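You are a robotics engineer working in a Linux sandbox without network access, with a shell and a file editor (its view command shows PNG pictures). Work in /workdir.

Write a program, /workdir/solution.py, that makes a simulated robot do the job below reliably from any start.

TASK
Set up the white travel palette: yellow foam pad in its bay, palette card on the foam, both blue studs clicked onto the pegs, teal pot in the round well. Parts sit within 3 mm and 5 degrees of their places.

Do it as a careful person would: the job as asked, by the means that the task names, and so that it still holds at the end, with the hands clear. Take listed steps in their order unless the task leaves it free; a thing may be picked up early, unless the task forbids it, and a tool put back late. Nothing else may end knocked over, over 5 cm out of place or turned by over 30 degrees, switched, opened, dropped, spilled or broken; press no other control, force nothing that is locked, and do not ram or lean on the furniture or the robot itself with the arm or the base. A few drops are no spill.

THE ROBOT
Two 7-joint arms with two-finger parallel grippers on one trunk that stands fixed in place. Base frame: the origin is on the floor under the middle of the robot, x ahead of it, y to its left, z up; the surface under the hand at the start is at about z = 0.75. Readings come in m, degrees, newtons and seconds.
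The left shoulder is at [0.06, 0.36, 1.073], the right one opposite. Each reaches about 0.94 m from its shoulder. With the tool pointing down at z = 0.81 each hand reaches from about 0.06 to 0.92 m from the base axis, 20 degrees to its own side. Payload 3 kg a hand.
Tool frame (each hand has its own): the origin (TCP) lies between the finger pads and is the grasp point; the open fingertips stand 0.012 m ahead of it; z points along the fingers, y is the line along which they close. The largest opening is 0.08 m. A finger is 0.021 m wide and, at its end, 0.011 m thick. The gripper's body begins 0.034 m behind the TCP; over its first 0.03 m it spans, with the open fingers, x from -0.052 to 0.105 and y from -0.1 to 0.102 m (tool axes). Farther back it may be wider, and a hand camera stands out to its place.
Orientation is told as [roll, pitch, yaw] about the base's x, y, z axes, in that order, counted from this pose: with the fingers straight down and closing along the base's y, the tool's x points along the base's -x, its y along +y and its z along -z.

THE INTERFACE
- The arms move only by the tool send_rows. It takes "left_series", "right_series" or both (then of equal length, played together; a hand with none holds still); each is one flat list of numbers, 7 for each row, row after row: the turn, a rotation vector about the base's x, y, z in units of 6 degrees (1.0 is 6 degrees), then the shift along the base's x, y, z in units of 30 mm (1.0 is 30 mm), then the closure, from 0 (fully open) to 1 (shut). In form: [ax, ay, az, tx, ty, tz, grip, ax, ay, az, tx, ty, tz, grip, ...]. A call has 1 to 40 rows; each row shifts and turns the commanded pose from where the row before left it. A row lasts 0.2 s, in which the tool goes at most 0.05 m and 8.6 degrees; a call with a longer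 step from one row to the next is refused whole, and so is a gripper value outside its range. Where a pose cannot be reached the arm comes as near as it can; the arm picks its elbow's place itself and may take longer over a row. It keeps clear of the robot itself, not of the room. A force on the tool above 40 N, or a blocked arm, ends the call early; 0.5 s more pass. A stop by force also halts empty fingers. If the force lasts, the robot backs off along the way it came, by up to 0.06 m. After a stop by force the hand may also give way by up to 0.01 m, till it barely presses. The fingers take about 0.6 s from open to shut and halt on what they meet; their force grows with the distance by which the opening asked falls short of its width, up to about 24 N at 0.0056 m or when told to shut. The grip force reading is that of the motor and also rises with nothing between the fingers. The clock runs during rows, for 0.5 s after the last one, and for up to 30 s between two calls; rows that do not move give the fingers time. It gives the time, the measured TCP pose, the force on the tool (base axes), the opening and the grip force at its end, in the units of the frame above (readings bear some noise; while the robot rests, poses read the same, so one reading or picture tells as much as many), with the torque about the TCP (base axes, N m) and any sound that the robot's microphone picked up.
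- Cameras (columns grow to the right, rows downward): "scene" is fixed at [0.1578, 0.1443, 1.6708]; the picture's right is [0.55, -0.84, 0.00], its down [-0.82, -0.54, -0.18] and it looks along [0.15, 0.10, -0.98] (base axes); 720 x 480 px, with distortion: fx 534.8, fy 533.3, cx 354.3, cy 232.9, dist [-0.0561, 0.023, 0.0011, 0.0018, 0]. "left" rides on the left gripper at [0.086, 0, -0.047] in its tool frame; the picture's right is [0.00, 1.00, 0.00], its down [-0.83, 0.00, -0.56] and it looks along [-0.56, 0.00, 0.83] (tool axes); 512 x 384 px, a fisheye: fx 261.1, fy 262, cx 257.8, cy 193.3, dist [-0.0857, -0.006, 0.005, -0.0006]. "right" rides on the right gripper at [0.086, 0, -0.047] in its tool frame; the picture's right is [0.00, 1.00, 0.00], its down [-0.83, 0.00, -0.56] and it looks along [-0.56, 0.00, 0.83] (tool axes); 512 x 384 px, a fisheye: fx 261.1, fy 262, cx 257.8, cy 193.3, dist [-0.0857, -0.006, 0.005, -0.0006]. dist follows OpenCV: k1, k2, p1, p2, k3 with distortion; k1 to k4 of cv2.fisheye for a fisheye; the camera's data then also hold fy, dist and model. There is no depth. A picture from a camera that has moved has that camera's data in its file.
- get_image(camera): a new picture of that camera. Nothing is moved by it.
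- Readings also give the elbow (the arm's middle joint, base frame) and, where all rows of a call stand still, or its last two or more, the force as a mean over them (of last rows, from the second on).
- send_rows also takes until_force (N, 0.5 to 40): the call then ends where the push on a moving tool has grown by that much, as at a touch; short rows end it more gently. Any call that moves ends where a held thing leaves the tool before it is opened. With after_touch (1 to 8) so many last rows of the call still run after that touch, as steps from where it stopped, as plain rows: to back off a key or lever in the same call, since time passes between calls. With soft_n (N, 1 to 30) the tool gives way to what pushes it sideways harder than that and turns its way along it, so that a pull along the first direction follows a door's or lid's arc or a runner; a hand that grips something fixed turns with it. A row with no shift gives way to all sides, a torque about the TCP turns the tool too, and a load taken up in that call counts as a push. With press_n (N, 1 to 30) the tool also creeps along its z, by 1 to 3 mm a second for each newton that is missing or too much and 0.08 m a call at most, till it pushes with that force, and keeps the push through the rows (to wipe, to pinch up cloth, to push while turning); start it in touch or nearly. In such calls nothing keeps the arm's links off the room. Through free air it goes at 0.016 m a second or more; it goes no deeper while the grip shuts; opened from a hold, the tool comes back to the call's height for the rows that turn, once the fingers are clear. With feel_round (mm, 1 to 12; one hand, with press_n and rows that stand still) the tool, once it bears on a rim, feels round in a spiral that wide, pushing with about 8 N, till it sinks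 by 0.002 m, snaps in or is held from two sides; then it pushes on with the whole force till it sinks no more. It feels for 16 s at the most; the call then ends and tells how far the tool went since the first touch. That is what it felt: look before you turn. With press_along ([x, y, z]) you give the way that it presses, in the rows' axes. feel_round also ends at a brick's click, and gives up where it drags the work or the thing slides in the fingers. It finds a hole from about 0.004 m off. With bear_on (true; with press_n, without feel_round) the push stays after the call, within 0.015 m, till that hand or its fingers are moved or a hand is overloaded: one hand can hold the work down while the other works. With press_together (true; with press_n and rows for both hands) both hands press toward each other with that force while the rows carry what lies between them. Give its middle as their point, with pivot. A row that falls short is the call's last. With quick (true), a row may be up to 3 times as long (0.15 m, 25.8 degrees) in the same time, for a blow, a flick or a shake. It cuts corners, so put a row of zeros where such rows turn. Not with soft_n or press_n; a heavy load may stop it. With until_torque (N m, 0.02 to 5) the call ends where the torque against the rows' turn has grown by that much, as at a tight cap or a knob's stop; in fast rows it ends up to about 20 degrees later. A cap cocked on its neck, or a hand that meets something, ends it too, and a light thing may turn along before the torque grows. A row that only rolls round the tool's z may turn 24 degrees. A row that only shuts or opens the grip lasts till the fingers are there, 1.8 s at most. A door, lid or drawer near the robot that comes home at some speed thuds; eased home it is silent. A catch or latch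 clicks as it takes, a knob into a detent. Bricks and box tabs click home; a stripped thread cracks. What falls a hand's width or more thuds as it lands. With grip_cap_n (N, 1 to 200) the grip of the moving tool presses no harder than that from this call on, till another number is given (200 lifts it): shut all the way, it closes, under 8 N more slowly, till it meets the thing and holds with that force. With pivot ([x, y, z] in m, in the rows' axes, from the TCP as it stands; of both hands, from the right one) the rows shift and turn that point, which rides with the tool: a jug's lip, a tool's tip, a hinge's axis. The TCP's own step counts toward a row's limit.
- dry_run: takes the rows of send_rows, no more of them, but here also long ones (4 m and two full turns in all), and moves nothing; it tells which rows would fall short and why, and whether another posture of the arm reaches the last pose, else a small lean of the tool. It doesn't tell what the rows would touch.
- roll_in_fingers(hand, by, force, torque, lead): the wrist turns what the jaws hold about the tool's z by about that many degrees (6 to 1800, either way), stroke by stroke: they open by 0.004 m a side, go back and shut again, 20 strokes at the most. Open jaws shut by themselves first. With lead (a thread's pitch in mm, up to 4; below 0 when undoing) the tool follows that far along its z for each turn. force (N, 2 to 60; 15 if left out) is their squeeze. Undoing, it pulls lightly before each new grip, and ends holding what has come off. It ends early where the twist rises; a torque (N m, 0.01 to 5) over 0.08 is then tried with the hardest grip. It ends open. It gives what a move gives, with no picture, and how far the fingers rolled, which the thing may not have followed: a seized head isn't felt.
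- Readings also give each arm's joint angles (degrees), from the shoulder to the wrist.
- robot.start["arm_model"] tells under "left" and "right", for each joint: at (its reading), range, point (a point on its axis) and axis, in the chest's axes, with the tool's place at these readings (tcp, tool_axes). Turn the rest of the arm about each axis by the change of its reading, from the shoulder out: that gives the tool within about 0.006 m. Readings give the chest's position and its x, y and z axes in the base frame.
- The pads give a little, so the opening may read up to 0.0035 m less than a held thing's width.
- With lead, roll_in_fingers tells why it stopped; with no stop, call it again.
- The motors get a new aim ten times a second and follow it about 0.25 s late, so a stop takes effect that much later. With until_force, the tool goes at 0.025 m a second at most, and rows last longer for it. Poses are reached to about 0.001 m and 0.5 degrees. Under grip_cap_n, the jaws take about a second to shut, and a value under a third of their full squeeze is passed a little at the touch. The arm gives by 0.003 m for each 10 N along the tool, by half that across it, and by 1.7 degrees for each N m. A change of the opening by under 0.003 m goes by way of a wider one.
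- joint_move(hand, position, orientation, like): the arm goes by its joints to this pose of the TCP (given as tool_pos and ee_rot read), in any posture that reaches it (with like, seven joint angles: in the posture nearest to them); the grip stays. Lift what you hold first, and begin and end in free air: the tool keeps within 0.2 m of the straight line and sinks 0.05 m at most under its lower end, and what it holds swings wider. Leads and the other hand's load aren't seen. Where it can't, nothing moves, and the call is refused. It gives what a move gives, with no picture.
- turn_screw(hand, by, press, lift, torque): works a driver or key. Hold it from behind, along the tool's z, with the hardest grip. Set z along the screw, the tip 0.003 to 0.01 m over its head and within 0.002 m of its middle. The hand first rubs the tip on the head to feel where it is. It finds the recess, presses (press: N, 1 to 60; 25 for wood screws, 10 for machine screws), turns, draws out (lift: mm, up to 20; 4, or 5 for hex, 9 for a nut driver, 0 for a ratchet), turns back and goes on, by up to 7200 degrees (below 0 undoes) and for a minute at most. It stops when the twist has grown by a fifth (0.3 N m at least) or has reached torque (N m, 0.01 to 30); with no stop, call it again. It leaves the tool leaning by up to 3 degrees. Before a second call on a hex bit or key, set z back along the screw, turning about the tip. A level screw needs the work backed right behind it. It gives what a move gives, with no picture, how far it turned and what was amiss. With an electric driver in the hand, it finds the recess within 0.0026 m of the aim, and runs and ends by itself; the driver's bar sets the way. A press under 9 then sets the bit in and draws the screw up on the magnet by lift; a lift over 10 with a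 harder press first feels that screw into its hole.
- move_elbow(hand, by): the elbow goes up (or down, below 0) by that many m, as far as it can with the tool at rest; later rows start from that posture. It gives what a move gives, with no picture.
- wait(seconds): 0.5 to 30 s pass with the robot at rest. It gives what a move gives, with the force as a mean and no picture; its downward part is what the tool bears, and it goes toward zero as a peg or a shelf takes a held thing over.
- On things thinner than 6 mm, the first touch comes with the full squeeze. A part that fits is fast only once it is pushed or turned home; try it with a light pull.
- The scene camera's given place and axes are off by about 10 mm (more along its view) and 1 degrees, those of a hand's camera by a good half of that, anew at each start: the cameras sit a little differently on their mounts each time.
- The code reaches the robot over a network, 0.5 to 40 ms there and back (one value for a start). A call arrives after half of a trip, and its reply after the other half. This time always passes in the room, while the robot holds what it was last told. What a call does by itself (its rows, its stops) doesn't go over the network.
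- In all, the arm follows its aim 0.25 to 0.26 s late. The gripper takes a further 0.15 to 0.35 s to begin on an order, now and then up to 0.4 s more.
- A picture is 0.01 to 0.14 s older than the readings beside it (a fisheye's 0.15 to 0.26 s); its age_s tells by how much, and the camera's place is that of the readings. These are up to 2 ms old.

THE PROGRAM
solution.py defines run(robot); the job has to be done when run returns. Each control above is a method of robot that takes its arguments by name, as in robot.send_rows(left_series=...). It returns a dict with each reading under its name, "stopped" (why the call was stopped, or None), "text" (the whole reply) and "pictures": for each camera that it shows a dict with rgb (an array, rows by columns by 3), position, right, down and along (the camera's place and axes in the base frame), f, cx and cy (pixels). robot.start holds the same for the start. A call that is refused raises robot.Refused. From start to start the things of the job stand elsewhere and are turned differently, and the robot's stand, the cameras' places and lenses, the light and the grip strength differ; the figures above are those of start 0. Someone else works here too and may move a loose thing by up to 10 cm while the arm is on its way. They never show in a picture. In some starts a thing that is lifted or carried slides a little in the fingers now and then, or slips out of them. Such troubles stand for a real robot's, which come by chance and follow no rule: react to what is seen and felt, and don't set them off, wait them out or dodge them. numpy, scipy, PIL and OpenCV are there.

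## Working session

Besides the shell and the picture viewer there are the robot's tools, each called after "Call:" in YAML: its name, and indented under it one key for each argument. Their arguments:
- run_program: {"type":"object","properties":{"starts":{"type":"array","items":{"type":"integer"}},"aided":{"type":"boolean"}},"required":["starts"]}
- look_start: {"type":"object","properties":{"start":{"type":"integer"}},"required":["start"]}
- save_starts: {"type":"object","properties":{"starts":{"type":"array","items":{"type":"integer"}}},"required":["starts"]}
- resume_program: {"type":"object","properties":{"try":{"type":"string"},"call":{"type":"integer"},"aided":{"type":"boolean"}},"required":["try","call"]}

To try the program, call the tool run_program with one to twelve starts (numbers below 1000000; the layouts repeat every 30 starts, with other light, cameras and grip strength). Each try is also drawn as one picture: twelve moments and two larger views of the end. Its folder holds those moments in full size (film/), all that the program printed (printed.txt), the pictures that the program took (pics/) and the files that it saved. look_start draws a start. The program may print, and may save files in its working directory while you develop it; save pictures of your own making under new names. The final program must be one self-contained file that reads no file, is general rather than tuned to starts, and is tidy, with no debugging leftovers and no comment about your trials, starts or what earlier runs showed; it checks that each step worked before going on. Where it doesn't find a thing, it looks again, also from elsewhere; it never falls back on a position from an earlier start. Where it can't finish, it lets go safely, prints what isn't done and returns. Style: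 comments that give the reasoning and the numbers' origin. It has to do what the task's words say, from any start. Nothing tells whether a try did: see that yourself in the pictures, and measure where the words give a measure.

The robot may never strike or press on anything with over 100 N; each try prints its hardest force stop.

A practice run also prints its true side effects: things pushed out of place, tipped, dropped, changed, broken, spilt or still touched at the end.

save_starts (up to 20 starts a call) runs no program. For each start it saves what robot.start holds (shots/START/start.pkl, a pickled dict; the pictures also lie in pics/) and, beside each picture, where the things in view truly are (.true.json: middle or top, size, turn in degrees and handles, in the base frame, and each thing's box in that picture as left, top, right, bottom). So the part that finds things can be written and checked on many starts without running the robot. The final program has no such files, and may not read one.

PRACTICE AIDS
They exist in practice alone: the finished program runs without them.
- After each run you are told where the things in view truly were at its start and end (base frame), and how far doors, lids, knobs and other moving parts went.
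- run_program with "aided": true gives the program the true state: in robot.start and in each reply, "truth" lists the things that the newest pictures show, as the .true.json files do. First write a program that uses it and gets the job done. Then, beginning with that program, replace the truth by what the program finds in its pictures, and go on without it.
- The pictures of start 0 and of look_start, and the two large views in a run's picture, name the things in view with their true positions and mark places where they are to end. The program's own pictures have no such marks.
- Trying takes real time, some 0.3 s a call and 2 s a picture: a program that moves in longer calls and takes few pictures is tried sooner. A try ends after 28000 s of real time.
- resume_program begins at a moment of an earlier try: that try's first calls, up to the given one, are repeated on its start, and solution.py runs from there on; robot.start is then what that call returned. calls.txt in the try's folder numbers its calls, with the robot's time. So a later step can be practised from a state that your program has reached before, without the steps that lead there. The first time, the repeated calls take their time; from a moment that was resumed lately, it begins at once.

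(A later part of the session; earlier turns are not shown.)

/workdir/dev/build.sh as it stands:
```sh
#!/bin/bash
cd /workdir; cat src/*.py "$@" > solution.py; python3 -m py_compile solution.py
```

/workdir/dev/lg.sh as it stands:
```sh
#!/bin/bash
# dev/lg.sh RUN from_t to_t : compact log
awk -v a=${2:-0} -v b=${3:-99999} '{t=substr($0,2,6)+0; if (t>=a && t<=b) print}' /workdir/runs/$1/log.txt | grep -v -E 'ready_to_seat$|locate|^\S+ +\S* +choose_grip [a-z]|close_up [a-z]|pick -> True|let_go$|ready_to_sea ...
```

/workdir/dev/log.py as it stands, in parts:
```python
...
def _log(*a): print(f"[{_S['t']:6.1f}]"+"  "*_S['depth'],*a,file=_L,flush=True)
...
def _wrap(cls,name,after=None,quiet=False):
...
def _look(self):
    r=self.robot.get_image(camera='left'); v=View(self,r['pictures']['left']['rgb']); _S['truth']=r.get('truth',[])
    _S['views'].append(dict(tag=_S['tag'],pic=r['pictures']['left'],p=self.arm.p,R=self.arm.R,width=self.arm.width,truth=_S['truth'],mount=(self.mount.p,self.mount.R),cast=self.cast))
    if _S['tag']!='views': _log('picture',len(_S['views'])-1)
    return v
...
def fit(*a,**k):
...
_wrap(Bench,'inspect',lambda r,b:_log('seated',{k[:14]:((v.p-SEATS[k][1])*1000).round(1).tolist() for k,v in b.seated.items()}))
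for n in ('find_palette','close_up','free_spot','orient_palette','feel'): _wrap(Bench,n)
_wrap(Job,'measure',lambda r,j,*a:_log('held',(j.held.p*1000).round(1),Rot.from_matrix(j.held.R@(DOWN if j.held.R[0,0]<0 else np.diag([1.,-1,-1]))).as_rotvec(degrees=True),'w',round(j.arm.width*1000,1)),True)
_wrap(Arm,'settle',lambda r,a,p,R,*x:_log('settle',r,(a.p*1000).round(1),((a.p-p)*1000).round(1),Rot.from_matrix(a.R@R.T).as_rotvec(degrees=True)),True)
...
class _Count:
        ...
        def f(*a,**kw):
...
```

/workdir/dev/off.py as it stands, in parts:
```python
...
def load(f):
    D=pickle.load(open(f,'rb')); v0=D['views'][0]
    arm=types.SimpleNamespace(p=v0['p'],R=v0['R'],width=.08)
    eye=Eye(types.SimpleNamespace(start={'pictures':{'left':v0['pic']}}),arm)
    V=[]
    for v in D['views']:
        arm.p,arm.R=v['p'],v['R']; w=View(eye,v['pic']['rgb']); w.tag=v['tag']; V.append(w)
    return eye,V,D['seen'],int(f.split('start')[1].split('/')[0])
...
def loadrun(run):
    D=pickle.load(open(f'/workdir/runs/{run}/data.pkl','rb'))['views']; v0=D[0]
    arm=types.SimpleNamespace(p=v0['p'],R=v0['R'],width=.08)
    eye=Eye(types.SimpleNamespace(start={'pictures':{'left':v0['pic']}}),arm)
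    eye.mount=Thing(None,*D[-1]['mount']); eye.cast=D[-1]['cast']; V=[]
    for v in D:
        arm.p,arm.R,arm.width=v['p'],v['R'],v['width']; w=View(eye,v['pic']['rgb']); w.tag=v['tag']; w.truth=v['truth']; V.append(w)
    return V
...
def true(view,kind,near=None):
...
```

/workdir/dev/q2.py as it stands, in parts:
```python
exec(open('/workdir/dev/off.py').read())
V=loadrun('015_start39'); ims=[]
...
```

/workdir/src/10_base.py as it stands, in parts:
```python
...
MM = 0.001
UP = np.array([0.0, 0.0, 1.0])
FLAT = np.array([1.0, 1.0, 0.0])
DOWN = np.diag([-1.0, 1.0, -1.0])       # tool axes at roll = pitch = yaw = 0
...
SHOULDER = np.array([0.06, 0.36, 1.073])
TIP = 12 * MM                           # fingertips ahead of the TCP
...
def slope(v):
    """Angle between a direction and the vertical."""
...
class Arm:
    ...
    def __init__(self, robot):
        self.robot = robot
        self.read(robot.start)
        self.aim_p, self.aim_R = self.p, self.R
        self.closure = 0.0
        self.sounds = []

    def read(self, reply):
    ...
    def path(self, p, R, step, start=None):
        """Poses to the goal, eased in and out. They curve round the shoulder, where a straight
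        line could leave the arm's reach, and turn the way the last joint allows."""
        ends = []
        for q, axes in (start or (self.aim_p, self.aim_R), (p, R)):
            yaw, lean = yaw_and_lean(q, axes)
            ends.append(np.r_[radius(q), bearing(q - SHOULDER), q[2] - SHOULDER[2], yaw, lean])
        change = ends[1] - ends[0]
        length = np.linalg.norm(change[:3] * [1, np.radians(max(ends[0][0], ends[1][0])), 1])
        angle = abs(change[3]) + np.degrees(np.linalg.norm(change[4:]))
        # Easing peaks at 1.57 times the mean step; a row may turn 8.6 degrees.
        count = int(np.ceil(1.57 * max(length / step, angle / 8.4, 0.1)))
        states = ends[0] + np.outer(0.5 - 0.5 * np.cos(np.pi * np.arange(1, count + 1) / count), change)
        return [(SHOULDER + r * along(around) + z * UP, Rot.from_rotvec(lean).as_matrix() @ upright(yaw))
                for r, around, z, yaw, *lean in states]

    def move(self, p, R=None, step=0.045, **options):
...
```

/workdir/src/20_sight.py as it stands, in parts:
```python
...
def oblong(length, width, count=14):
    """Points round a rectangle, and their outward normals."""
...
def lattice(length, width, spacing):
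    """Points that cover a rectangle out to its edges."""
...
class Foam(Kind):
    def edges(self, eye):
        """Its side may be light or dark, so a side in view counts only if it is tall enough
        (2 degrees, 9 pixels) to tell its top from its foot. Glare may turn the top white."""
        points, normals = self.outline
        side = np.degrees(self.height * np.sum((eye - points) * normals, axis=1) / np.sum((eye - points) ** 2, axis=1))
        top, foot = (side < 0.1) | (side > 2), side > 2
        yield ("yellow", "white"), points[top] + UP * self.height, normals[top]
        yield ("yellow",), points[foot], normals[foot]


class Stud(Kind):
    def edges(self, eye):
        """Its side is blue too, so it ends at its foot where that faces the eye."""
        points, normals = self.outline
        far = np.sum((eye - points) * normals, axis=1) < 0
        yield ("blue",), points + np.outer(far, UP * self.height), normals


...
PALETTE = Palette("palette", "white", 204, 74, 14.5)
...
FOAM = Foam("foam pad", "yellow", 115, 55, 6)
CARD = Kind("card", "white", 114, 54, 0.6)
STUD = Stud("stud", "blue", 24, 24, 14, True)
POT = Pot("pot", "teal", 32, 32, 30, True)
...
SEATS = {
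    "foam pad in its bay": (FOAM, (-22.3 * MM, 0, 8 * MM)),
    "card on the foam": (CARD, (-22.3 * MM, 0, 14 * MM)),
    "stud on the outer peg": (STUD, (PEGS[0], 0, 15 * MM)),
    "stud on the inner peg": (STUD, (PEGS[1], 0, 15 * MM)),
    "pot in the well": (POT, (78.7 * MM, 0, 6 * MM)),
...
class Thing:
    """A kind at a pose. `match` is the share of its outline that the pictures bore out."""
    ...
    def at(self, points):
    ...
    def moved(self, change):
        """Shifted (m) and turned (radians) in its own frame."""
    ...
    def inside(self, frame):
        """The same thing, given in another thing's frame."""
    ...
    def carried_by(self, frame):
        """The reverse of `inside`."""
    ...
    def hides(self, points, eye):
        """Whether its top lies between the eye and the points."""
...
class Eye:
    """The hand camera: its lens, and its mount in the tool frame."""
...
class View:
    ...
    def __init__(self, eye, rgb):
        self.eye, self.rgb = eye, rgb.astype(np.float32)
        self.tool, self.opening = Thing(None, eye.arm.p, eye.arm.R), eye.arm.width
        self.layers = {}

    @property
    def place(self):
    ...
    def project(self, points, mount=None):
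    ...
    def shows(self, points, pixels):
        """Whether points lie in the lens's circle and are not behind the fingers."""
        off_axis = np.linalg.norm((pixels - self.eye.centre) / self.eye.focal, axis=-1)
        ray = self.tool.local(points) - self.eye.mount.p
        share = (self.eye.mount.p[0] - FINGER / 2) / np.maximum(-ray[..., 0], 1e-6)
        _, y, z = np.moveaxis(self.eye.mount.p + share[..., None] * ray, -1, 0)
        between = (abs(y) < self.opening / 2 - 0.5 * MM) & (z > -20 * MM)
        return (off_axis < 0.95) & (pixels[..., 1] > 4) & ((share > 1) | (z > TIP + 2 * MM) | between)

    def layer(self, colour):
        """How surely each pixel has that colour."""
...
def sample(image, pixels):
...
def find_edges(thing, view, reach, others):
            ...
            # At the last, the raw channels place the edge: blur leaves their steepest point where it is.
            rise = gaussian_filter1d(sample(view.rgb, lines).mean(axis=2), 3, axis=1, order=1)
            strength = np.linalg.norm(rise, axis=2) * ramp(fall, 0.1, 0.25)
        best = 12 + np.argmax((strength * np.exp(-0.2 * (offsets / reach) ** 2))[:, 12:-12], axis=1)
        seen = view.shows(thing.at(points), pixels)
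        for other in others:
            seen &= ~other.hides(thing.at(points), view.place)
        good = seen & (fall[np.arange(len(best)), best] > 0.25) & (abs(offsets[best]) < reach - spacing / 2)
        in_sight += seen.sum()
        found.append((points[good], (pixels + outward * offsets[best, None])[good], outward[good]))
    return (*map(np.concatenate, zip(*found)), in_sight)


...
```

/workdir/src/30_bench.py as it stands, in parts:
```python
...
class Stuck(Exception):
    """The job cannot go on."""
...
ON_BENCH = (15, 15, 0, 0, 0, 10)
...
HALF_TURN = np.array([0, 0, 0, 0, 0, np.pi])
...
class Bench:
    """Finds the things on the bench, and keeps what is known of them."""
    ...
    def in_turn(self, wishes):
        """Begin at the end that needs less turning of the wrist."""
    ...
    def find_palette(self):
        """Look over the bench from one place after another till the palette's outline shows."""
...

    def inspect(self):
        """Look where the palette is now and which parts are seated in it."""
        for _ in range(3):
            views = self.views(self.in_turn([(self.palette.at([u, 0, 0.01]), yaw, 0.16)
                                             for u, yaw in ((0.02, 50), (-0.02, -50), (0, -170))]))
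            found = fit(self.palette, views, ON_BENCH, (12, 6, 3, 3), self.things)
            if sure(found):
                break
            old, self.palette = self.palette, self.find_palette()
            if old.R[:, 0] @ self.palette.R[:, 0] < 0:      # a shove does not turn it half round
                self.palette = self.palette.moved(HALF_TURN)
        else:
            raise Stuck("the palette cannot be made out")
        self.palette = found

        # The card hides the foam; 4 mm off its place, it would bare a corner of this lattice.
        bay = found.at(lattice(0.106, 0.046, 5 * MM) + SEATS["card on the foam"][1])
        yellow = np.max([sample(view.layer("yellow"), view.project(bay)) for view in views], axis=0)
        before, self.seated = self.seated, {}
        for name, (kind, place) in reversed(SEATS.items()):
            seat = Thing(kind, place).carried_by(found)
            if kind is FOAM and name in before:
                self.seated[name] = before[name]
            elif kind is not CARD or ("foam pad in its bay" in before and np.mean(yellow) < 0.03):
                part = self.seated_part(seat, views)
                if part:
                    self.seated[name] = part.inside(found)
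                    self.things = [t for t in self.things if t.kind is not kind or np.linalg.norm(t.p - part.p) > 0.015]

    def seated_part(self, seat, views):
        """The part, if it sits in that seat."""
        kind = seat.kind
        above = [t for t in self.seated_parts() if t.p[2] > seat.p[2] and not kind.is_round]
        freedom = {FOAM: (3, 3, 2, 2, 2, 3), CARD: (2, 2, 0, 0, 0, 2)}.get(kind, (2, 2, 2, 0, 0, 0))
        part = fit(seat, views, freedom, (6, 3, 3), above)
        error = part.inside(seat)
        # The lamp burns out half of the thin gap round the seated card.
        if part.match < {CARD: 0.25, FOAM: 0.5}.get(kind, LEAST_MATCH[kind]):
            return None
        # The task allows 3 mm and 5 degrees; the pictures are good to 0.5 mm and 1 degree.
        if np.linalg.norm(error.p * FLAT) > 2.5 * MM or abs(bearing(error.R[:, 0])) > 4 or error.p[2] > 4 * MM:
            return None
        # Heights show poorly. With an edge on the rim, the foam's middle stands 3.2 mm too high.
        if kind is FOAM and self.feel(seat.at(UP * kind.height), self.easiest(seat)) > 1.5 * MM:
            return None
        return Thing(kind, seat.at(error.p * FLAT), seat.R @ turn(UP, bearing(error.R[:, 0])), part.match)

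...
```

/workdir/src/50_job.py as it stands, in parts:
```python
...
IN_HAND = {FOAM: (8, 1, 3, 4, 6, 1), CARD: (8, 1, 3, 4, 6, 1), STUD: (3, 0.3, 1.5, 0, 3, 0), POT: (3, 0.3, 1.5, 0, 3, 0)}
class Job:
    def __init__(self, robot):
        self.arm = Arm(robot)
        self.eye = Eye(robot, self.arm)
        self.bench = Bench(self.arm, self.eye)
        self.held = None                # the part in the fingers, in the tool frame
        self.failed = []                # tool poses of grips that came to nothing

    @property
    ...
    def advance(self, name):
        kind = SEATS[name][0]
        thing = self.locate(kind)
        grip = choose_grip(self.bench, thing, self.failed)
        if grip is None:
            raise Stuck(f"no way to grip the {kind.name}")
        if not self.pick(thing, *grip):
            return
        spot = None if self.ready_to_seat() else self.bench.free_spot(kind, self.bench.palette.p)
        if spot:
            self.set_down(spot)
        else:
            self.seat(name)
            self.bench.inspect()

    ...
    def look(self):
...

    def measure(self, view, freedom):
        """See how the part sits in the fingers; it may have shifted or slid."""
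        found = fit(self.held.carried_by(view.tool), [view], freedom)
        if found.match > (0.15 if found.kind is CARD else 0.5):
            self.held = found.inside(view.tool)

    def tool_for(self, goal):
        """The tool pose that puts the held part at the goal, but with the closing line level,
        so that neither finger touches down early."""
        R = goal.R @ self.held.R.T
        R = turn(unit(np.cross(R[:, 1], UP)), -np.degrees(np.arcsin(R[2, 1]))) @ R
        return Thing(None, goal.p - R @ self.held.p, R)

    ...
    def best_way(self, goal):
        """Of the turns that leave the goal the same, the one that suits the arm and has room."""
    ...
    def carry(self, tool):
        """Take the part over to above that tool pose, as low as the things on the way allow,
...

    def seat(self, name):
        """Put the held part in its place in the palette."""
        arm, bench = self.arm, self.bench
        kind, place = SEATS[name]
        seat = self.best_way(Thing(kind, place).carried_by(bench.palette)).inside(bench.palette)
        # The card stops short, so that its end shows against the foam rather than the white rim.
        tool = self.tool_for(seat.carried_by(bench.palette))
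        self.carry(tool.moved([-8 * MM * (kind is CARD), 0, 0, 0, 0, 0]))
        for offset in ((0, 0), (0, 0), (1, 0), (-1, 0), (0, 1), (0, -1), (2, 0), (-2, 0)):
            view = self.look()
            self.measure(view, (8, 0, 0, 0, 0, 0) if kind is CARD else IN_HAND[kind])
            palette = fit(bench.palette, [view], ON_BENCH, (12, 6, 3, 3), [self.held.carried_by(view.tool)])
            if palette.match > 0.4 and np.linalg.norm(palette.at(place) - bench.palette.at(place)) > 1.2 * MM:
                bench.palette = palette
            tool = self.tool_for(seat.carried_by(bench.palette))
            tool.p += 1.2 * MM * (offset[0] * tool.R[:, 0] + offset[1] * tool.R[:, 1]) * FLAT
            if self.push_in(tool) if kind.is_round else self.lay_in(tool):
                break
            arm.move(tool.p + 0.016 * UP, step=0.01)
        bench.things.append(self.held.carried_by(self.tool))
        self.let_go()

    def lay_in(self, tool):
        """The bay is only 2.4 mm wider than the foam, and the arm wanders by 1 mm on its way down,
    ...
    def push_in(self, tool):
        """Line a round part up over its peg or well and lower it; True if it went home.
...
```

View /workdir/dev/v.png

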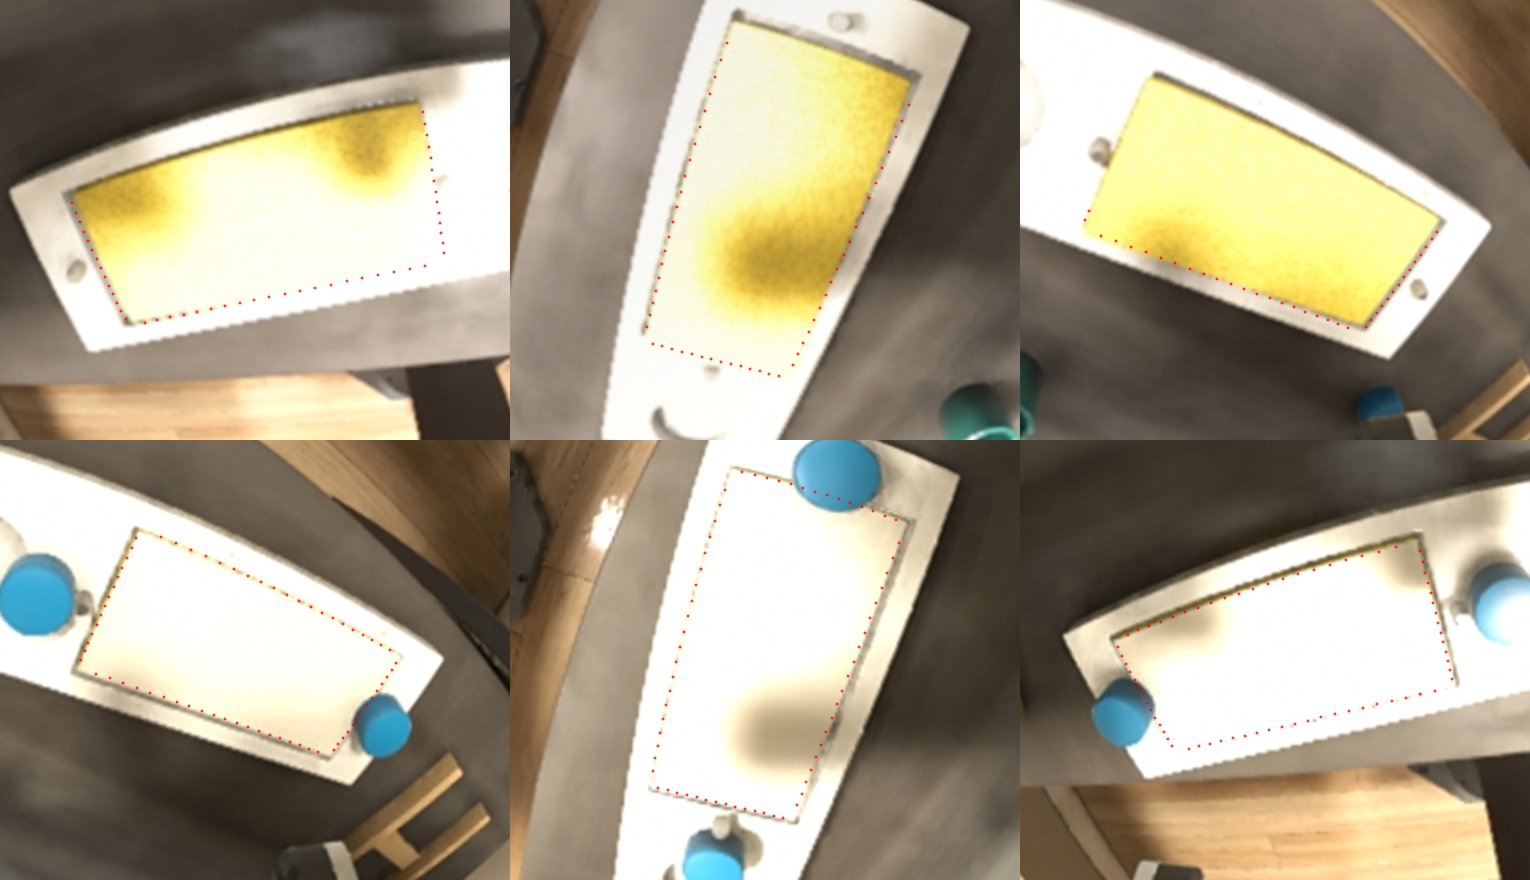

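```bash
cd /workdir
cat > dev/ed.py <<'E'
def sub(path,old,new):
    path='/workdir/'+path; s=open(path).read(); assert s.count(old)==1,(path,old[:60],s.count(old)); open(path,'w').write(s.replace(old,new))
def between(path,a,b,new):
    path='/workdir/'+path; s=open(path).read(); i=s.index(a); j=s.index(b,i) if b else len(s); open(path,'w').write(s[:i]+new+s[j:])
E
python - <<'E'
exec(open('/workdir/dev/ed.py').read())
between('src/20_sight.py','        """Its side may be light or dark','class Stud','''        """Under the lamp its side may look light or dark, so a side in view counts only from close
        by, in the hand's shadow, where it is yellow down to its foot. Glare may turn the top white."""
        points, normals = self.outline
        far = np.sum((eye - points) * normals, axis=1) < 0.015 * eye[2]
        yield ("yellow", "white"), points[far] + UP * self.height, normals[far]
        if eye[2] < 0.11:
            yield ("yellow",), points[~far], normals[~far]


''')
sub('src/20_sight.py','''        in_sight += seen.sum()
''','''        burnt_out = sample(view.rgb, lines[:, 6:-6, 1]).min(axis=(1, 2)) > 225
        in_sight += np.sum(good | (seen & ~burnt_out))
''')
sub('src/20_sight.py','''        self.layers = {}

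''','''        self.load = eye.arm.held and eye.arm.held.carried_by(self.tool)
        self.layers = {}

''')
sub('src/20_sight.py','''        """Whether points lie in the lens's circle and are not behind the fingers."""''','''        """Whether points lie in the lens's circle and are not behind the fingers or their load."""''')
sub('src/20_sight.py','''        return (off_axis < 0.95) & (pixels[..., 1] > 4) & ((share > 1) | (z > TIP + 2 * MM) | between)
''','''        shown = (off_axis < 0.95) & (pixels[..., 1] > 4) & ((share > 1) | (z > TIP + 2 * MM) | between)
        return shown & ~self.load.hides(points, self.place) if self.load else shown
''')
sub('src/10_base.py','''        self.sounds = []
''','''        self.held = None                # the part in the fingers, in the tool frame
        self.sounds = []
''')
between('src/10_base.py','        # Easing peaks at 1.57','        return [(SHOULDER','''        # A row may turn 8.6 degrees. The first and the last row are half steps.
        steps = np.r_[0.5, np.ones(int(max(length / step, angle / 8.3))), 0.5] if length + angle * MM > 2 * MM else [1]
        states = ends[0] + np.outer(np.cumsum(steps) / np.sum(steps), change)
''')
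s=open('/workdir/src/50_job.py').read()
s=s.replace("        self.held = None                # the part in the fingers, in the tool frame\n","")
s=s.replace("self.held","self.arm.held")
open('/workdir/src/50_job.py','w').write(s)
between('src/50_job.py','    def measure(','    def tool_for','''    def measure(self, view, freedom):
        """See how the part sits in the fingers. Where it was gripped is known as well as one
        picture tells (0.5 mm, 2 degrees), so only a clear change counts."""
        part, view.load = view.load, None
        found = fit(part, [view], freedom)
        change = found.inside(part)
        if found.match > (0.15 if found.kind is CARD else 0.5):
            if np.linalg.norm(change.p * [1, 1, 0.6]) > 0.9 * MM or slope(change.R[:, 2]) > 3:
                part = found
        self.arm.held, view.load = part.inside(view.tool), part

''')
between('src/50_job.py','        # The card stops short','        bench.things.append(self.arm.held','''        for attempt, offset in enumerate(((0, 0), (0, 0), (1, 0), (-1, 0), (0, 1), (0, -1), (2, 0), (-2, 0))):
            seat = self.hover(name, doubt=attempt in (1, 4))
            tool = self.tool_for(seat)
            tool.p += 1.2 * MM * (offset[0] * tool.R[:, 0] + offset[1] * tool.R[:, 1]) * FLAT
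            if self.push_in(tool) if kind.is_round else self.lay_in(tool):
                break
            arm.move(tool.p + 0.016 * UP, step=0.01)
''')
between('src/50_job.py','        kind, place = SEATS[name]\n        seat = self.best_way','        for attempt, offset','        kind = SEATS[name][0]\n')
sub('src/50_job.py','    def seat(self, name):','''    def hover(self, name, doubt):
        """Bring the held part over its seat, and see that it has not slid nor the palette been moved."""
        bench = self.bench
        kind, place = SEATS[name]
        for _ in range(3):
            if doubt:
                bench.follow_palette()
            seat = self.best_way(Thing(kind, place).carried_by(bench.palette))
            # The card stops short, so that its end shows against the foam rather than the white rim.
            self.carry(self.tool_for(seat).moved([-8 * MM * (kind is CARD), 0, 0, 0, 0, 0]))
            view = self.look()
            self.measure(view, (8, 0, 0, 0, 0, 0) if kind is CARD else IN_HAND[kind])
            doubt = not bench.palette_stays(view)
            if not doubt:
                break
        return seat

    def seat(self, name):''')
between('src/30_bench.py','    def inspect(self):','    def seated_part(','''    def palette_stays(self, view):
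        """Whether a view from close by still shows white within the palette's outline and darker
        bench outside it. That tells a shove of 1 cm, but it is no measurement."""
        points, normals = oblong(PALETTE.length, PALETTE.width)
        inner = self.palette.at(points - 4 * MM * normals + UP * PALETTE.height)
        outer = self.palette.at(points + 9 * MM * normals + UP * PALETTE.height / 2)
        seen = view.shows(inner, view.project(inner)) & view.shows(outer, view.project(outer))
        step = sample(view.layer("white"), view.project(inner)) - sample(view.layer("white"), view.project(outer))
        return np.sum(seen & (step > 0.3)) >= 0.8 * np.sum(seen)

    def follow_palette(self):
        """Measure anew where the palette is; gives the views."""
        for _ in range(3):
            views = self.views(self.in_turn([(self.palette.at([u, 0, 0.01]), yaw, 0.16)
                                             for u, yaw in ((0.02, 50), (-0.02, -50), (0, -170))]))
            found = fit(self.palette, views, ON_BENCH, (12, 6, 3, 3), self.things)
            if found.match > 0.85:
                self.palette = found
                return views
            old, self.palette = self.palette, self.find_palette()
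            if old.R[:, 0] @ self.palette.R[:, 0] < 0:      # a shove does not turn it half round
                self.palette = self.palette.moved(HALF_TURN)
        raise Stuck("the palette cannot be made out")

    def inspect(self):
        """Look where the palette is now and which parts are seated in it."""
        views = self.follow_palette()
        # The card hides the foam; 4 mm off its place, it would bare the edge of this lattice.
        bay = self.palette.at(lattice(0.106, 0.046, 5 * MM) + SEATS["card on the foam"][1])
        yellow = np.mean(np.max([sample(view.layer("yellow"), view.project(bay)) for view in views], axis=0) > 0.9)
        before, self.seated = self.seated, {}
        for name, (kind, place) in reversed(SEATS.items()):
            possible = {FOAM: yellow > 0.5, CARD: "foam pad in its bay" in before and yellow < 0.03}.get(kind, True)
            if name in before and (kind is FOAM or (kind is CARD and yellow < 0.3)):
                self.seated[name] = before[name]            # sunk in the bay, a sheet stays as it is
            elif possible:
                part = self.seated_part(Thing(kind, place).carried_by(self.palette), views)
                if part:
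                    self.seated[name] = part.inside(self.palette)
                    self.things = [t for t in self.things if t.kind is not kind or np.linalg.norm(t.p - part.p) > 0.015]

''')
sub('dev/log.py',"_log('held',(j.held.p*1000).round(1),Rot.from_matrix(j.held.R@(DOWN if j.held.R[0,0]<0 else np.diag([1.,-1,-1]))).as_rotvec(degrees=True),'w',round(j.arm.width*1000,1))","_log('held',(j.arm.held.p*1000).round(1),np.degrees(np.arcsin(j.arm.held.R[:2,2])).round(1),'w',round(j.arm.width*1000,1))")
sub('dev/log.py',"'orient_palette','feel'): _wrap(Bench,n)","'orient_palette','feel','palette_stays'): _wrap(Bench,n)")
sub('dev/log.py',"width=self.arm.width,truth","width=self.arm.width,held=self.arm.held and (self.arm.held.kind.name,self.arm.held.p,self.arm.held.R),truth")
sub('dev/off.py',"arm=types.SimpleNamespace(p=v0['p'],R=v0['R'],width=.08)\n    eye=Eye(types.SimpleNamespace(start={'pictures':{'left':v0['pic']}}),arm)\n    V=[]","arm=types.SimpleNamespace(p=v0['p'],R=v0['R'],width=.08,held=None)\n    eye=Eye(types.SimpleNamespace(start={'pictures':{'left':v0['pic']}}),arm)\n    V=[]")
sub('dev/off.py',"arm=types.SimpleNamespace(p=v0['p'],R=v0['R'],width=.08)\n    eye=Eye(types.SimpleNamespace(start={'pictures':{'left':v0['pic']}}),arm)\n    eye.mount","arm=types.SimpleNamespace(p=v0['p'],R=v0['R'],width=.08,held=None)\n    eye=Eye(types.SimpleNamespace(start={'pictures':{'left':v0['pic']}}),arm)\n    eye.mount")
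sub('dev/off.py',"        arm.p,arm.R,arm.width=v['p'],v['R'],v['width']; w=","        h=v.get('held'); arm.held=h and Thing({k.name:k for k in (FOAM,CARD,STUD,POT)}[h[0]],h[1],h[2])\n        arm.p,arm.R,arm.width=v['p'],v['R'],v['width']; w=")
E
cat > dev/q3.py <<'E'
exec(open('/workdir/dev/off.py').read())
# palette_stays on hover pictures; in-hand foam
for run in ('015_start20','015_start36','015_start39','015_start44'):
    V=loadrun(run)[:75]; b=Bench(None,None); last=None
    for i,v in enumerate(V):
        if v.tag=='seat':
            if last==i-1: last=i; continue
            last=i
            kind=FOAM if v.opening>.054 else CARD if v.opening>.05 else POT if v.opening>.03 else STUD
            v.load=true(v,kind); pal=true(v,PALETTE); out=[]
            for d in ((0,0),(.01,0),(-.01,0),(0,.01),(0,-.01),(.03,0),(-.03,0),(.07,.02)):
                b.palette=pal.moved(np.r_[d,0,0,0,0])
                points, normals = oblong(PALETTE.length, PALETTE.width)
                inner = b.palette.at(points - 4 * MM * normals + UP * PALETTE.height)
                outer = b.palette.at(points + 9 * MM * normals + UP * PALETTE.height / 2)
                seen = v.shows(inner, v.project(inner)) & v.shows(outer, v.project(outer))
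                step = sample(v.layer("white"), v.project(inner)) - sample(v.layer("white"), v.project(outer))
                out.append(f"{np.sum(seen&(step>.3))}/{seen.sum()}")
            print(run,i,kind.name,*out)
        if v.tag in('seat','pick') and .054<v.opening<.056:
            t=true(v,FOAM); v.load=None; f=fit(t.moved(np.array([.002,0,0,0,0,0])),[v],IN_HAND[FOAM]); h=f.inside(v.tool)
            print('   foam',v.tag,((f.p-t.p)*1000).round(1),(h.p*1000).round(1),np.degrees(np.arcsin(h.R[:2,2])).round(1),round(f.match,2))
E
python dev/q3.py
```

```text
   foam pick [1.2 0.8 0.7] [-0.5  0.5 13.7] [-0.1  0.2] 0.96
015_start20 16 foam pad 20/20 18/18 8/22 15/30 18/31 0/0 6/12 0/3
   foam seat [ 0.6 -0.9  0.5] [-0.8  0.3 13.3] [1.  1.3] 0.92
015_start20 25 card 22/22 18/20 11/26 13/25 16/28 1/16 10/30 0/0
015_start20 34 stud 23/23 17/18 14/25 13/22 13/22 5/16 8/29 1/3
015_start20 43 stud 32/32 31/32 32/32 1/32 0/32 31/41 33/35 1/31
   foam pick [0.8 0.1 0.1] [-1.   0.2 12.7] [0.1 0. ] 0.93
015_start36 27 foam pad 19/20 10/18 8/23 13/29 14/20 2/14 6/14 2/5
   foam seat [1.1 0.8 2. ] [-0.3  0.8 11.4] [0.1 0.4] 0.92
   foam pick [0.1 1.7 1.9] [ 1.1  0.7 13. ] [0.5 0.5] 0.85
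015_start36 36 foam pad 17/20 14/16 5/22 13/28 14/20 0/0 3/12 2/5
   foam seat [ 0.  -0.9  0.4] [-1.3  0.2 15.2] [3.3 0.1] 0.94
015_start36 45 card 17/20 2/18 6/25 13/29 15/30 2/16 4/14 0/5
015_start36 54 stud 23/23 17/18 16/24 13/21 13/21 4/14 15/29 0/3
015_start36 63 stud 34/34 32/32 34/34 2/32 1/34 33/39 34/40 2/37
015_start36 74 pot 34/41 35/42 36/44 1/40 1/43 32/33 28/40 2/40
   foam pick [ 0.7 -0.1  0.1] [-0.2  0.2 13.1] [-0.1  2.2] 0.89
015_start39 16 foam pad 20/20 7/18 7/22 13/20 14/30 0/0 5/12 0/4
   foam seat [ 0.2 -0.6  0.1] [-0.7  0.1 12.9] [0.5 1.2] 1.0
   foam pick [ 0.2 -0.7  1. ] [-0.3  0.2 15.2] [-2.   0.9] 0.75
015_start39 25 foam pad 20/34 15/18 8/22 17/46 16/45 2/2 6/12 2/6
   foam seat [-0.  -1.   0.5] [-0.3 -0.  15.9] [-2.7  1.5] 0.95
   foam pick [ 1.2  0.2 -0.7] [-0.4  0.2 13.6] [-0.5 -0.2] 0.96
015_start44 16 foam pad 20/20 4/18 8/15 13/20 12/20 0/0 8/14 4/8
   foam seat [ 0.4 -1.   0.2] [-0.7  0.2 13.5] [-0.1 -0.3] 1.0
015_start44 43 card 14/14 4/18 10/10 12/26 7/24 0/14 8/12 1/6
015_start44 52 stud 19/19 14/15 8/22 11/16 13/22 3/13 7/26 0/3
```

```bash
cd /workdir && python - <<'E'
exec(open('/workdir/dev/ed.py').read())
sub('src/20_sight.py','''            yield ("yellow",), points[~far], normals[~far]
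''','''            yield ("yellow",), points[~far] + UP * MM, normals[~far]    # the edge is rounded by 1 mm
''')
sub('src/30_bench.py',">= 0.8 * np.sum(seen)",">= max(0.8 * np.sum(seen), 8)")
E
dev/build.sh dev/log.py
```

```text
(no output)
```

Call:
run_program:
  starts: [60,61,62,63,65,68]
  aided: true

```text
start 60: the program ran to its end; ended at 701 s after 392 calls; force stops 0; side effects: none; picture: runs/016_start60/film.png
truly, at the start (base frame, m): travel palette middle [0.34, 0.151, 0.761], turned 95.0 degrees; yellow foam pad middle [0.295, 0.429, 0.761], turned -175.0 degrees; palette card middle [0.428, 0.476, 0.75], turned 0.0 degrees; teal water pot middle [0.47, 0.171, 0.766], turned -63.0 degrees; blue press stud middle [0.444, 0.341, 0.757], turned 100.0 degrees; blue press stud middle [0.425, 0.083, 0.757], turned 59.0 degrees; model barrel middle [0.506, 0.001, 0.77], turned -92.0 degrees; model wall middle [0.604, 0.022, 0.77], turned -68.0 degrees; work mat middle [0.574, 0.021, 0.751], turned -92.0 degrees; model altar middle [0.547, 0.102, 0.766], turned -120.0 degrees; model tower middle [0.637, 0.113, 0.788], turned -92.0 degrees; model crate middle [0.526, -0.073, 0.767], turned -80.0 degrees; model pillar middle [0.636, -0.067, 0.779], turned -67.0 degrees; bottle cap middle [0.545, -0.265, 0.808], turned -82.0 degrees; pad rest middle [0.35, 0.37, 0.757], turned -89.0 degrees; light flesh paint bottle middle [0.545, -0.265, 0.784], turned -82.0 degrees
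truly, at the end (base frame, m): travel palette middle [0.34, 0.152, 0.761], turned 95.0 degrees; yellow foam pad middle [0.342, 0.13, 0.761], turned -85.0 degrees; palette card middle [0.342, 0.129, 0.764], turned 95.0 degrees; teal water pot middle [0.333, 0.231, 0.771], turned -55.0 degrees; blue press stud middle [0.347, 0.066, 0.772], turned 61.0 degrees; blue press stud middle [0.337, 0.193, 0.772], turned 21.0 degrees; pad rest middle [0.35, 0.37, 0.757], turned -89.0 degrees; model altar middle [0.547, 0.102, 0.766], turned -120.0 degrees; model barrel middle [0.506, 0.001, 0.77], turned -92.0 degrees; work mat middle [0.574, 0.021, 0.751], turned -92.0 degrees; model crate middle [0.526, -0.073, 0.767], turned -80.0 degrees; model tower middle [0.637, 0.113, 0.788], turned -92.0 degrees; model wall middle [0.604, 0.022, 0.77], turned -68.0 degrees; bottle cap middle [0.545, -0.265, 0.808], turned -82.0 degrees; palette lid middle [0.6, 0.365, 0.756], turned -89.0 degrees; light flesh paint bottle middle [0.545, -0.265, 0.784], turned -82.0 degrees
pictures 125 robot s 700.8 real s 938

start 61: the program ran to its end; ended at 135 s after 73 calls; force stops 0; side effects: none; picture: runs/016_start61/film.png
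truly, at the start (base frame, m): travel palette middle [0.691, 0.206, 0.761], turned 76.0 degrees; yellow foam pad middle [0.816, 0.411, 0.761], turned -19.0 degrees; palette card middle [0.889, 0.341, 0.761], turned 101.0 degrees; teal water pot middle [0.811, 0.231, 0.765], turned -5.0 degrees; blue press stud middle [0.663, 0.04, 0.757], turned 144.0 degrees; blue press stud middle [0.621, 0.36, 0.757], turned 145.0 degrees; pad rest middle [0.7, 0.442, 0.757], turned -90.0 degrees; bottle cap middle [0.895, -0.215, 0.808], turned -82.0 degrees; light flesh paint bottle middle [0.895, -0.215, 0.784], turned -82.0 degrees
truly, at the end (base frame, m): travel palette middle [0.691, 0.206, 0.761], turned 76.0 degrees; yellow foam pad middle [0.82, 0.335, 0.773], turned -55.0 degrees; palette card middle [0.889, 0.341, 0.761], turned 101.0 degrees; teal water pot middle [0.797, 0.323, 0.765], turned -9.0 degrees; blue press stud middle [0.663, 0.04, 0.757], turned 144.0 degrees; blue press stud middle [0.621, 0.36, 0.757], turned 145.0 degrees; pad rest middle [0.7, 0.442, 0.757], turned -90.0 degrees; palette lid middle [0.996, 0.409, 0.756], turned -89.0 degrees; model altar middle [0.915, 0.14, 0.766], turned -118.0 degrees; model tower middle [1.005, 0.155, 0.788], turned -90.0 degrees; model barrel middle [0.878, 0.038, 0.77], turned -90.0 degrees; work mat middle [0.945, 0.06, 0.751], turned -90.0 degrees; model wall middle [0.975, 0.062, 0.77], turned -66.0 degrees; top desk drawer unit drawer middle [0.748, 0.36, 0.537], slid to 0.0 (shut 0.0, open 0.315); model crate middle [0.9, -0.035, 0.767], turned -78.0 degrees; model pillar middle [1.01, -0.025, 0.779], turned -65.0 degrees
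truly, parts that move: top desk drawer unit drawer slides from 0 (shut) to 315 (open) mm: 0 at the start, 0 to 0 on the way, 0 at the end; second desk drawer unit drawer slides from 0 (shut) to 315 (open) mm: 0 at the start, 0 to 0 on the way, 0 at the end
Not done: foam pad in its bay, card on the foam, stud on the outer peg, stud on the inner peg, pot in the well (no way to grip the foam pad).
pictures 28 robot s 135.4 real s 179

start 62: the program ran to its end; ended at 371 s after 221 calls; force stops 0; side effects: none; picture: runs/016_start62/film.png
truly, at the start (base frame, m): travel palette middle [0.598, 0.113, 0.761], turned -108.0 degrees; yellow foam pad middle [0.686, 0.392, 0.767], turned -45.0 degrees; palette card middle [0.74, 0.293, 0.75], turned 88.0 degrees; teal water pot middle [0.652, -0.04, 0.765], turned -63.0 degrees; blue press stud middle [0.637, 0.425, 0.757], turned 3.0 degrees; blue press stud middle [0.706, 0.015, 0.757], turned -67.0 degrees; model barrel middle [0.828, -0.062, 0.77], turned -90.0 degrees; model altar middle [0.865, 0.04, 0.766], turned -118.0 degrees; round battlement middle [0.44, 0.578, 0.749], turned 0.0 degrees; model crate middle [0.85, -0.135, 0.767], turned -78.0 degrees; blue capped turret middle [0.364, 0.64, 0.761], turned 0.0 degrees; work mat middle [0.895, -0.04, 0.751], turned -90.0 degrees; model wall middle [0.925, -0.038, 0.77], turned -66.0 degrees; model tower middle [0.955, 0.055, 0.788], turned -90.0 degrees; pad rest middle [0.65, 0.342, 0.757], turned -90.0 degrees; short castle wall middle [0.442, 0.678, 0.761], turned 94.0 degrees
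truly, at the end (base frame, m): travel palette middle [0.598, 0.115, 0.761], turned -108.0 degrees; yellow foam pad middle [0.605, 0.136, 0.761], turned -108.0 degrees; palette card middle [0.606, 0.135, 0.764], turned 72.0 degrees; teal water pot middle [0.573, 0.04, 0.771], turned -65.0 degrees; blue press stud middle [0.625, 0.196, 0.772], turned -14.0 degrees; blue press stud middle [0.585, 0.075, 0.772], turned -69.0 degrees; pad rest middle [0.65, 0.342, 0.757], turned -90.0 degrees; model altar middle [0.865, 0.04, 0.766], turned -118.0 degrees; model barrel middle [0.828, -0.062, 0.77], turned -90.0 degrees; top desk drawer unit drawer middle [0.698, 0.26, 0.537], slid to 0.0 (shut 0.0, open 0.315); work mat middle [0.895, -0.04, 0.751], turned -90.0 degrees; model crate middle [0.85, -0.135, 0.767], turned -78.0 degrees; model tower middle [0.955, 0.055, 0.788], turned -90.0 degrees; palette lid middle [0.9, 0.315, 0.756], turned -89.0 degrees; model wall middle [0.925, -0.038, 0.77], turned -66.0 degrees
truly, parts that move: top desk drawer unit drawer slides from 0 (shut) to 315 (open) mm: 0 at the start, 0 to 0 on the way, 0 at the end; second desk drawer unit drawer slides from 0 (shut) to 315 (open) mm: 0 at the start, 0 to 0 on the way, 0 at the end
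pictures 64 robot s 370.9 real s 472

start 63: the program ran to its end; ended at 396 s after 239 calls; force stops 0; side effects: none; picture: runs/016_start63/film.png
truly, at the start (base frame, m): travel palette middle [0.65, 0.108, 0.761], turned -85.0 degrees; yellow foam pad middle [0.872, 0.176, 0.764], turned -79.0 degrees; palette card middle [0.846, 0.202, 0.758], turned -151.0 degrees; teal water pot middle [0.786, 0.031, 0.765], turned 33.0 degrees; blue press stud middle [0.807, 0.304, 0.757], turned 50.0 degrees; blue press stud middle [0.743, 0.187, 0.757], turned 2.0 degrees; pad rest middle [0.7, 0.342, 0.757], turned -90.0 degrees; model barrel middle [0.878, -0.062, 0.77], turned -90.0 degrees; model crate middle [0.9, -0.135, 0.767], turned -78.0 degrees; round battlement middle [0.49, 0.578, 0.749], turned 0.0 degrees; bottle cap middle [0.895, -0.315, 0.808], turned -82.0 degrees; light flesh paint bottle middle [0.895, -0.315, 0.784], turned -82.0 degrees; model altar middle [0.915, 0.04, 0.766], turned -118.0 degrees; work mat middle [0.945, -0.04, 0.751], turned -90.0 degrees; blue capped turret middle [0.414, 0.64, 0.761], turned 0.0 degrees; model wall middle [0.975, -0.038, 0.77], turned -66.0 degrees
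truly, at the end (base frame, m): travel palette middle [0.65, 0.108, 0.761], turned -85.0 degrees; yellow foam pad middle [0.648, 0.13, 0.761], turned -84.0 degrees; palette card middle [0.648, 0.131, 0.764], turned 96.0 degrees; teal water pot middle [0.658, 0.028, 0.771], turned -21.0 degrees; blue press stud middle [0.654, 0.066, 0.772], turned 25.0 degrees; blue press stud middle [0.642, 0.193, 0.772], turned 7.0 degrees; pad rest middle [0.7, 0.342, 0.757], turned -90.0 degrees; model altar middle [0.915, 0.04, 0.766], turned -118.0 degrees; model barrel middle [0.878, -0.062, 0.77], turned -90.0 degrees; work mat middle [0.945, -0.04, 0.751], turned -90.0 degrees; top desk drawer unit drawer middle [0.748, 0.26, 0.537], slid to 0.0 (shut 0.0, open 0.315); model crate middle [0.9, -0.135, 0.767], turned -78.0 degrees; model tower middle [1.005, 0.055, 0.788], turned -90.0 degrees; model wall middle [0.975, -0.038, 0.77], turned -66.0 degrees; palette lid middle [0.977, 0.312, 0.756], turned -84.0 degrees
truly, parts that move: top desk drawer unit drawer slides from 0 (shut) to 315 (open) mm: 0 at the start, 0 to 0 on the way, 0 at the end; second desk drawer unit drawer slides from 0 (shut) to 315 (open) mm: 0 at the start, 0 to 0 on the way, 0 at the end
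pictures 72 robot s 395.6 real s 502

start 65: the program ran to its end; ended at 567 s after 328 calls; force stops 0; side effects: none; picture: runs/016_start65/film.png
truly, at the start (base frame, m): travel palette middle [0.62, 0.176, 0.761], turned -90.0 degrees; yellow foam pad middle [0.597, 0.431, 0.753], turned -174.0 degrees; palette card middle [0.787, 0.368, 0.757], turned -112.0 degrees; teal water pot middle [0.679, -0.068, 0.765], turned -32.0 degrees; blue press stud middle [0.727, 0.249, 0.757], turned 44.0 degrees; blue press stud middle [0.77, 0.15, 0.757], turned 169.0 degrees; round battlement middle [0.44, 0.578, 0.749], turned 0.0 degrees; model barrel middle [0.828, -0.062, 0.77], turned -90.0 degrees; blue capped turret middle [0.364, 0.64, 0.761], turned 0.0 degrees; model crate middle [0.85, -0.135, 0.767], turned -78.0 degrees; model altar middle [0.865, 0.04, 0.766], turned -118.0 degrees; pad rest middle [0.65, 0.342, 0.757], turned -90.0 degrees; short castle wall middle [0.442, 0.678, 0.761], turned 94.0 degrees; work mat middle [0.895, -0.04, 0.751], turned -90.0 degrees; model wall middle [0.925, -0.038, 0.77], turned -66.0 degrees; gate pier middle [0.368, 0.71, 0.767], turned 7.0 degrees
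truly, at the end (base frame, m): travel palette middle [0.618, 0.178, 0.761], turned -90.0 degrees; yellow foam pad middle [0.619, 0.199, 0.761], turned 90.0 degrees; palette card middle [0.619, 0.201, 0.764], turned 90.0 degrees; teal water pot middle [0.618, 0.1, 0.771], turned -30.0 degrees; blue press stud middle [0.619, 0.264, 0.772], turned 13.0 degrees; blue press stud middle [0.618, 0.136, 0.772], turned 156.0 degrees; pad rest middle [0.65, 0.342, 0.757], turned -90.0 degrees; model altar middle [0.865, 0.04, 0.766], turned -118.0 degrees; top desk drawer unit drawer middle [0.698, 0.26, 0.537], slid to 0.0 (shut 0.0, open 0.315); model barrel middle [0.828, -0.062, 0.77], turned -90.0 degrees; palette lid middle [0.944, 0.299, 0.756], turned -83.0 degrees; work mat middle [0.895, -0.04, 0.751], turned -90.0 degrees; model tower middle [0.955, 0.055, 0.788], turned -90.0 degrees; model wall middle [0.925, -0.038, 0.77], turned -66.0 degrees; model crate middle [0.85, -0.135, 0.767], turned -78.0 degrees; round battlement middle [0.44, 0.578, 0.749], turned 0.0 degrees
truly, parts that move: top desk drawer unit drawer slides from 0 (shut) to 315 (open) mm: 0 at the start, 0 to 0 on the way, 0 at the end; second desk drawer unit drawer slides from 0 (shut) to 315 (open) mm: 0 at the start, 0 to 0 on the way, 0 at the end
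pictures 105 robot s 567.3 real s 767

start 68: the program ran to its end; ended at 267 s after 142 calls; force stops 0; side effects: none; picture: runs/016_start68/film.png
truly, at the start (base frame, m): travel palette middle [0.624, 0.167, 0.761], turned -88.0 degrees; yellow foam pad middle [0.811, 0.372, 0.761], turned -85.0 degrees; palette card middle [0.736, 0.142, 0.75], turned -119.0 degrees; teal water pot middle [0.578, -0.03, 0.765], turned -168.0 degrees; blue press stud middle [0.54, 0.241, 0.757], turned -32.0 degrees; blue press stud middle [0.745, 0.263, 0.757], turned 160.0 degrees; round battlement middle [0.44, 0.578, 0.749], turned 0.0 degrees; pad rest middle [0.65, 0.342, 0.757], turned -90.0 degrees; blue capped turret middle [0.364, 0.64, 0.761], turned 0.0 degrees; short castle wall middle [0.442, 0.678, 0.761], turned 94.0 degrees; gate pier middle [0.368, 0.71, 0.767], turned 7.0 degrees; model barrel middle [0.828, -0.062, 0.77], turned -90.0 degrees; castle base middle [0.19, 0.645, 0.752], turned 0.0 degrees
truly, at the end (base frame, m): travel palette middle [0.624, 0.167, 0.761], turned -88.0 degrees; yellow foam pad middle [0.622, 0.189, 0.761], turned -88.0 degrees; palette card middle [0.623, 0.183, 0.769], turned -88.0 degrees; teal water pot middle [0.578, -0.03, 0.765], turned -168.0 degrees; blue press stud middle [0.54, 0.241, 0.757], turned -32.0 degrees; blue press stud middle [0.745, 0.263, 0.757], turned 160.0 degrees; model barrel middle [0.828, -0.062, 0.77], turned -90.0 degrees; model altar middle [0.865, 0.04, 0.766], turned -118.0 degrees; model crate middle [0.85, -0.135, 0.767], turned -78.0 degrees; work mat middle [0.895, -0.04, 0.751], turned -90.0 degrees; model wall middle [0.925, -0.038, 0.77], turned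 -66.0 degrees; model tower middle [0.955, 0.055, 0.788], turned -90.0 degrees; model pillar middle [0.96, -0.125, 0.779], turned -65.0 degrees; bottle cap middle [0.845, -0.315, 0.808], turned -82.0 degrees; light flesh paint bottle middle [0.845, -0.315, 0.784], turned -82.0 degrees
truly, parts that move: top desk drawer unit drawer slides from 0 (shut) to 315 (open) mm: 0 at the start, 0 to 0 on the way, 0 at the end; second desk drawer unit drawer slides from 0 (shut) to 315 (open) mm: 0 at the start, 0 to 0 on the way, 0 at the end
Not done: card on the foam, stud on the outer peg, stud on the inner peg, pot in the well (no view of it is in reach).
pictures 48 robot s 267.4 real s 344
```

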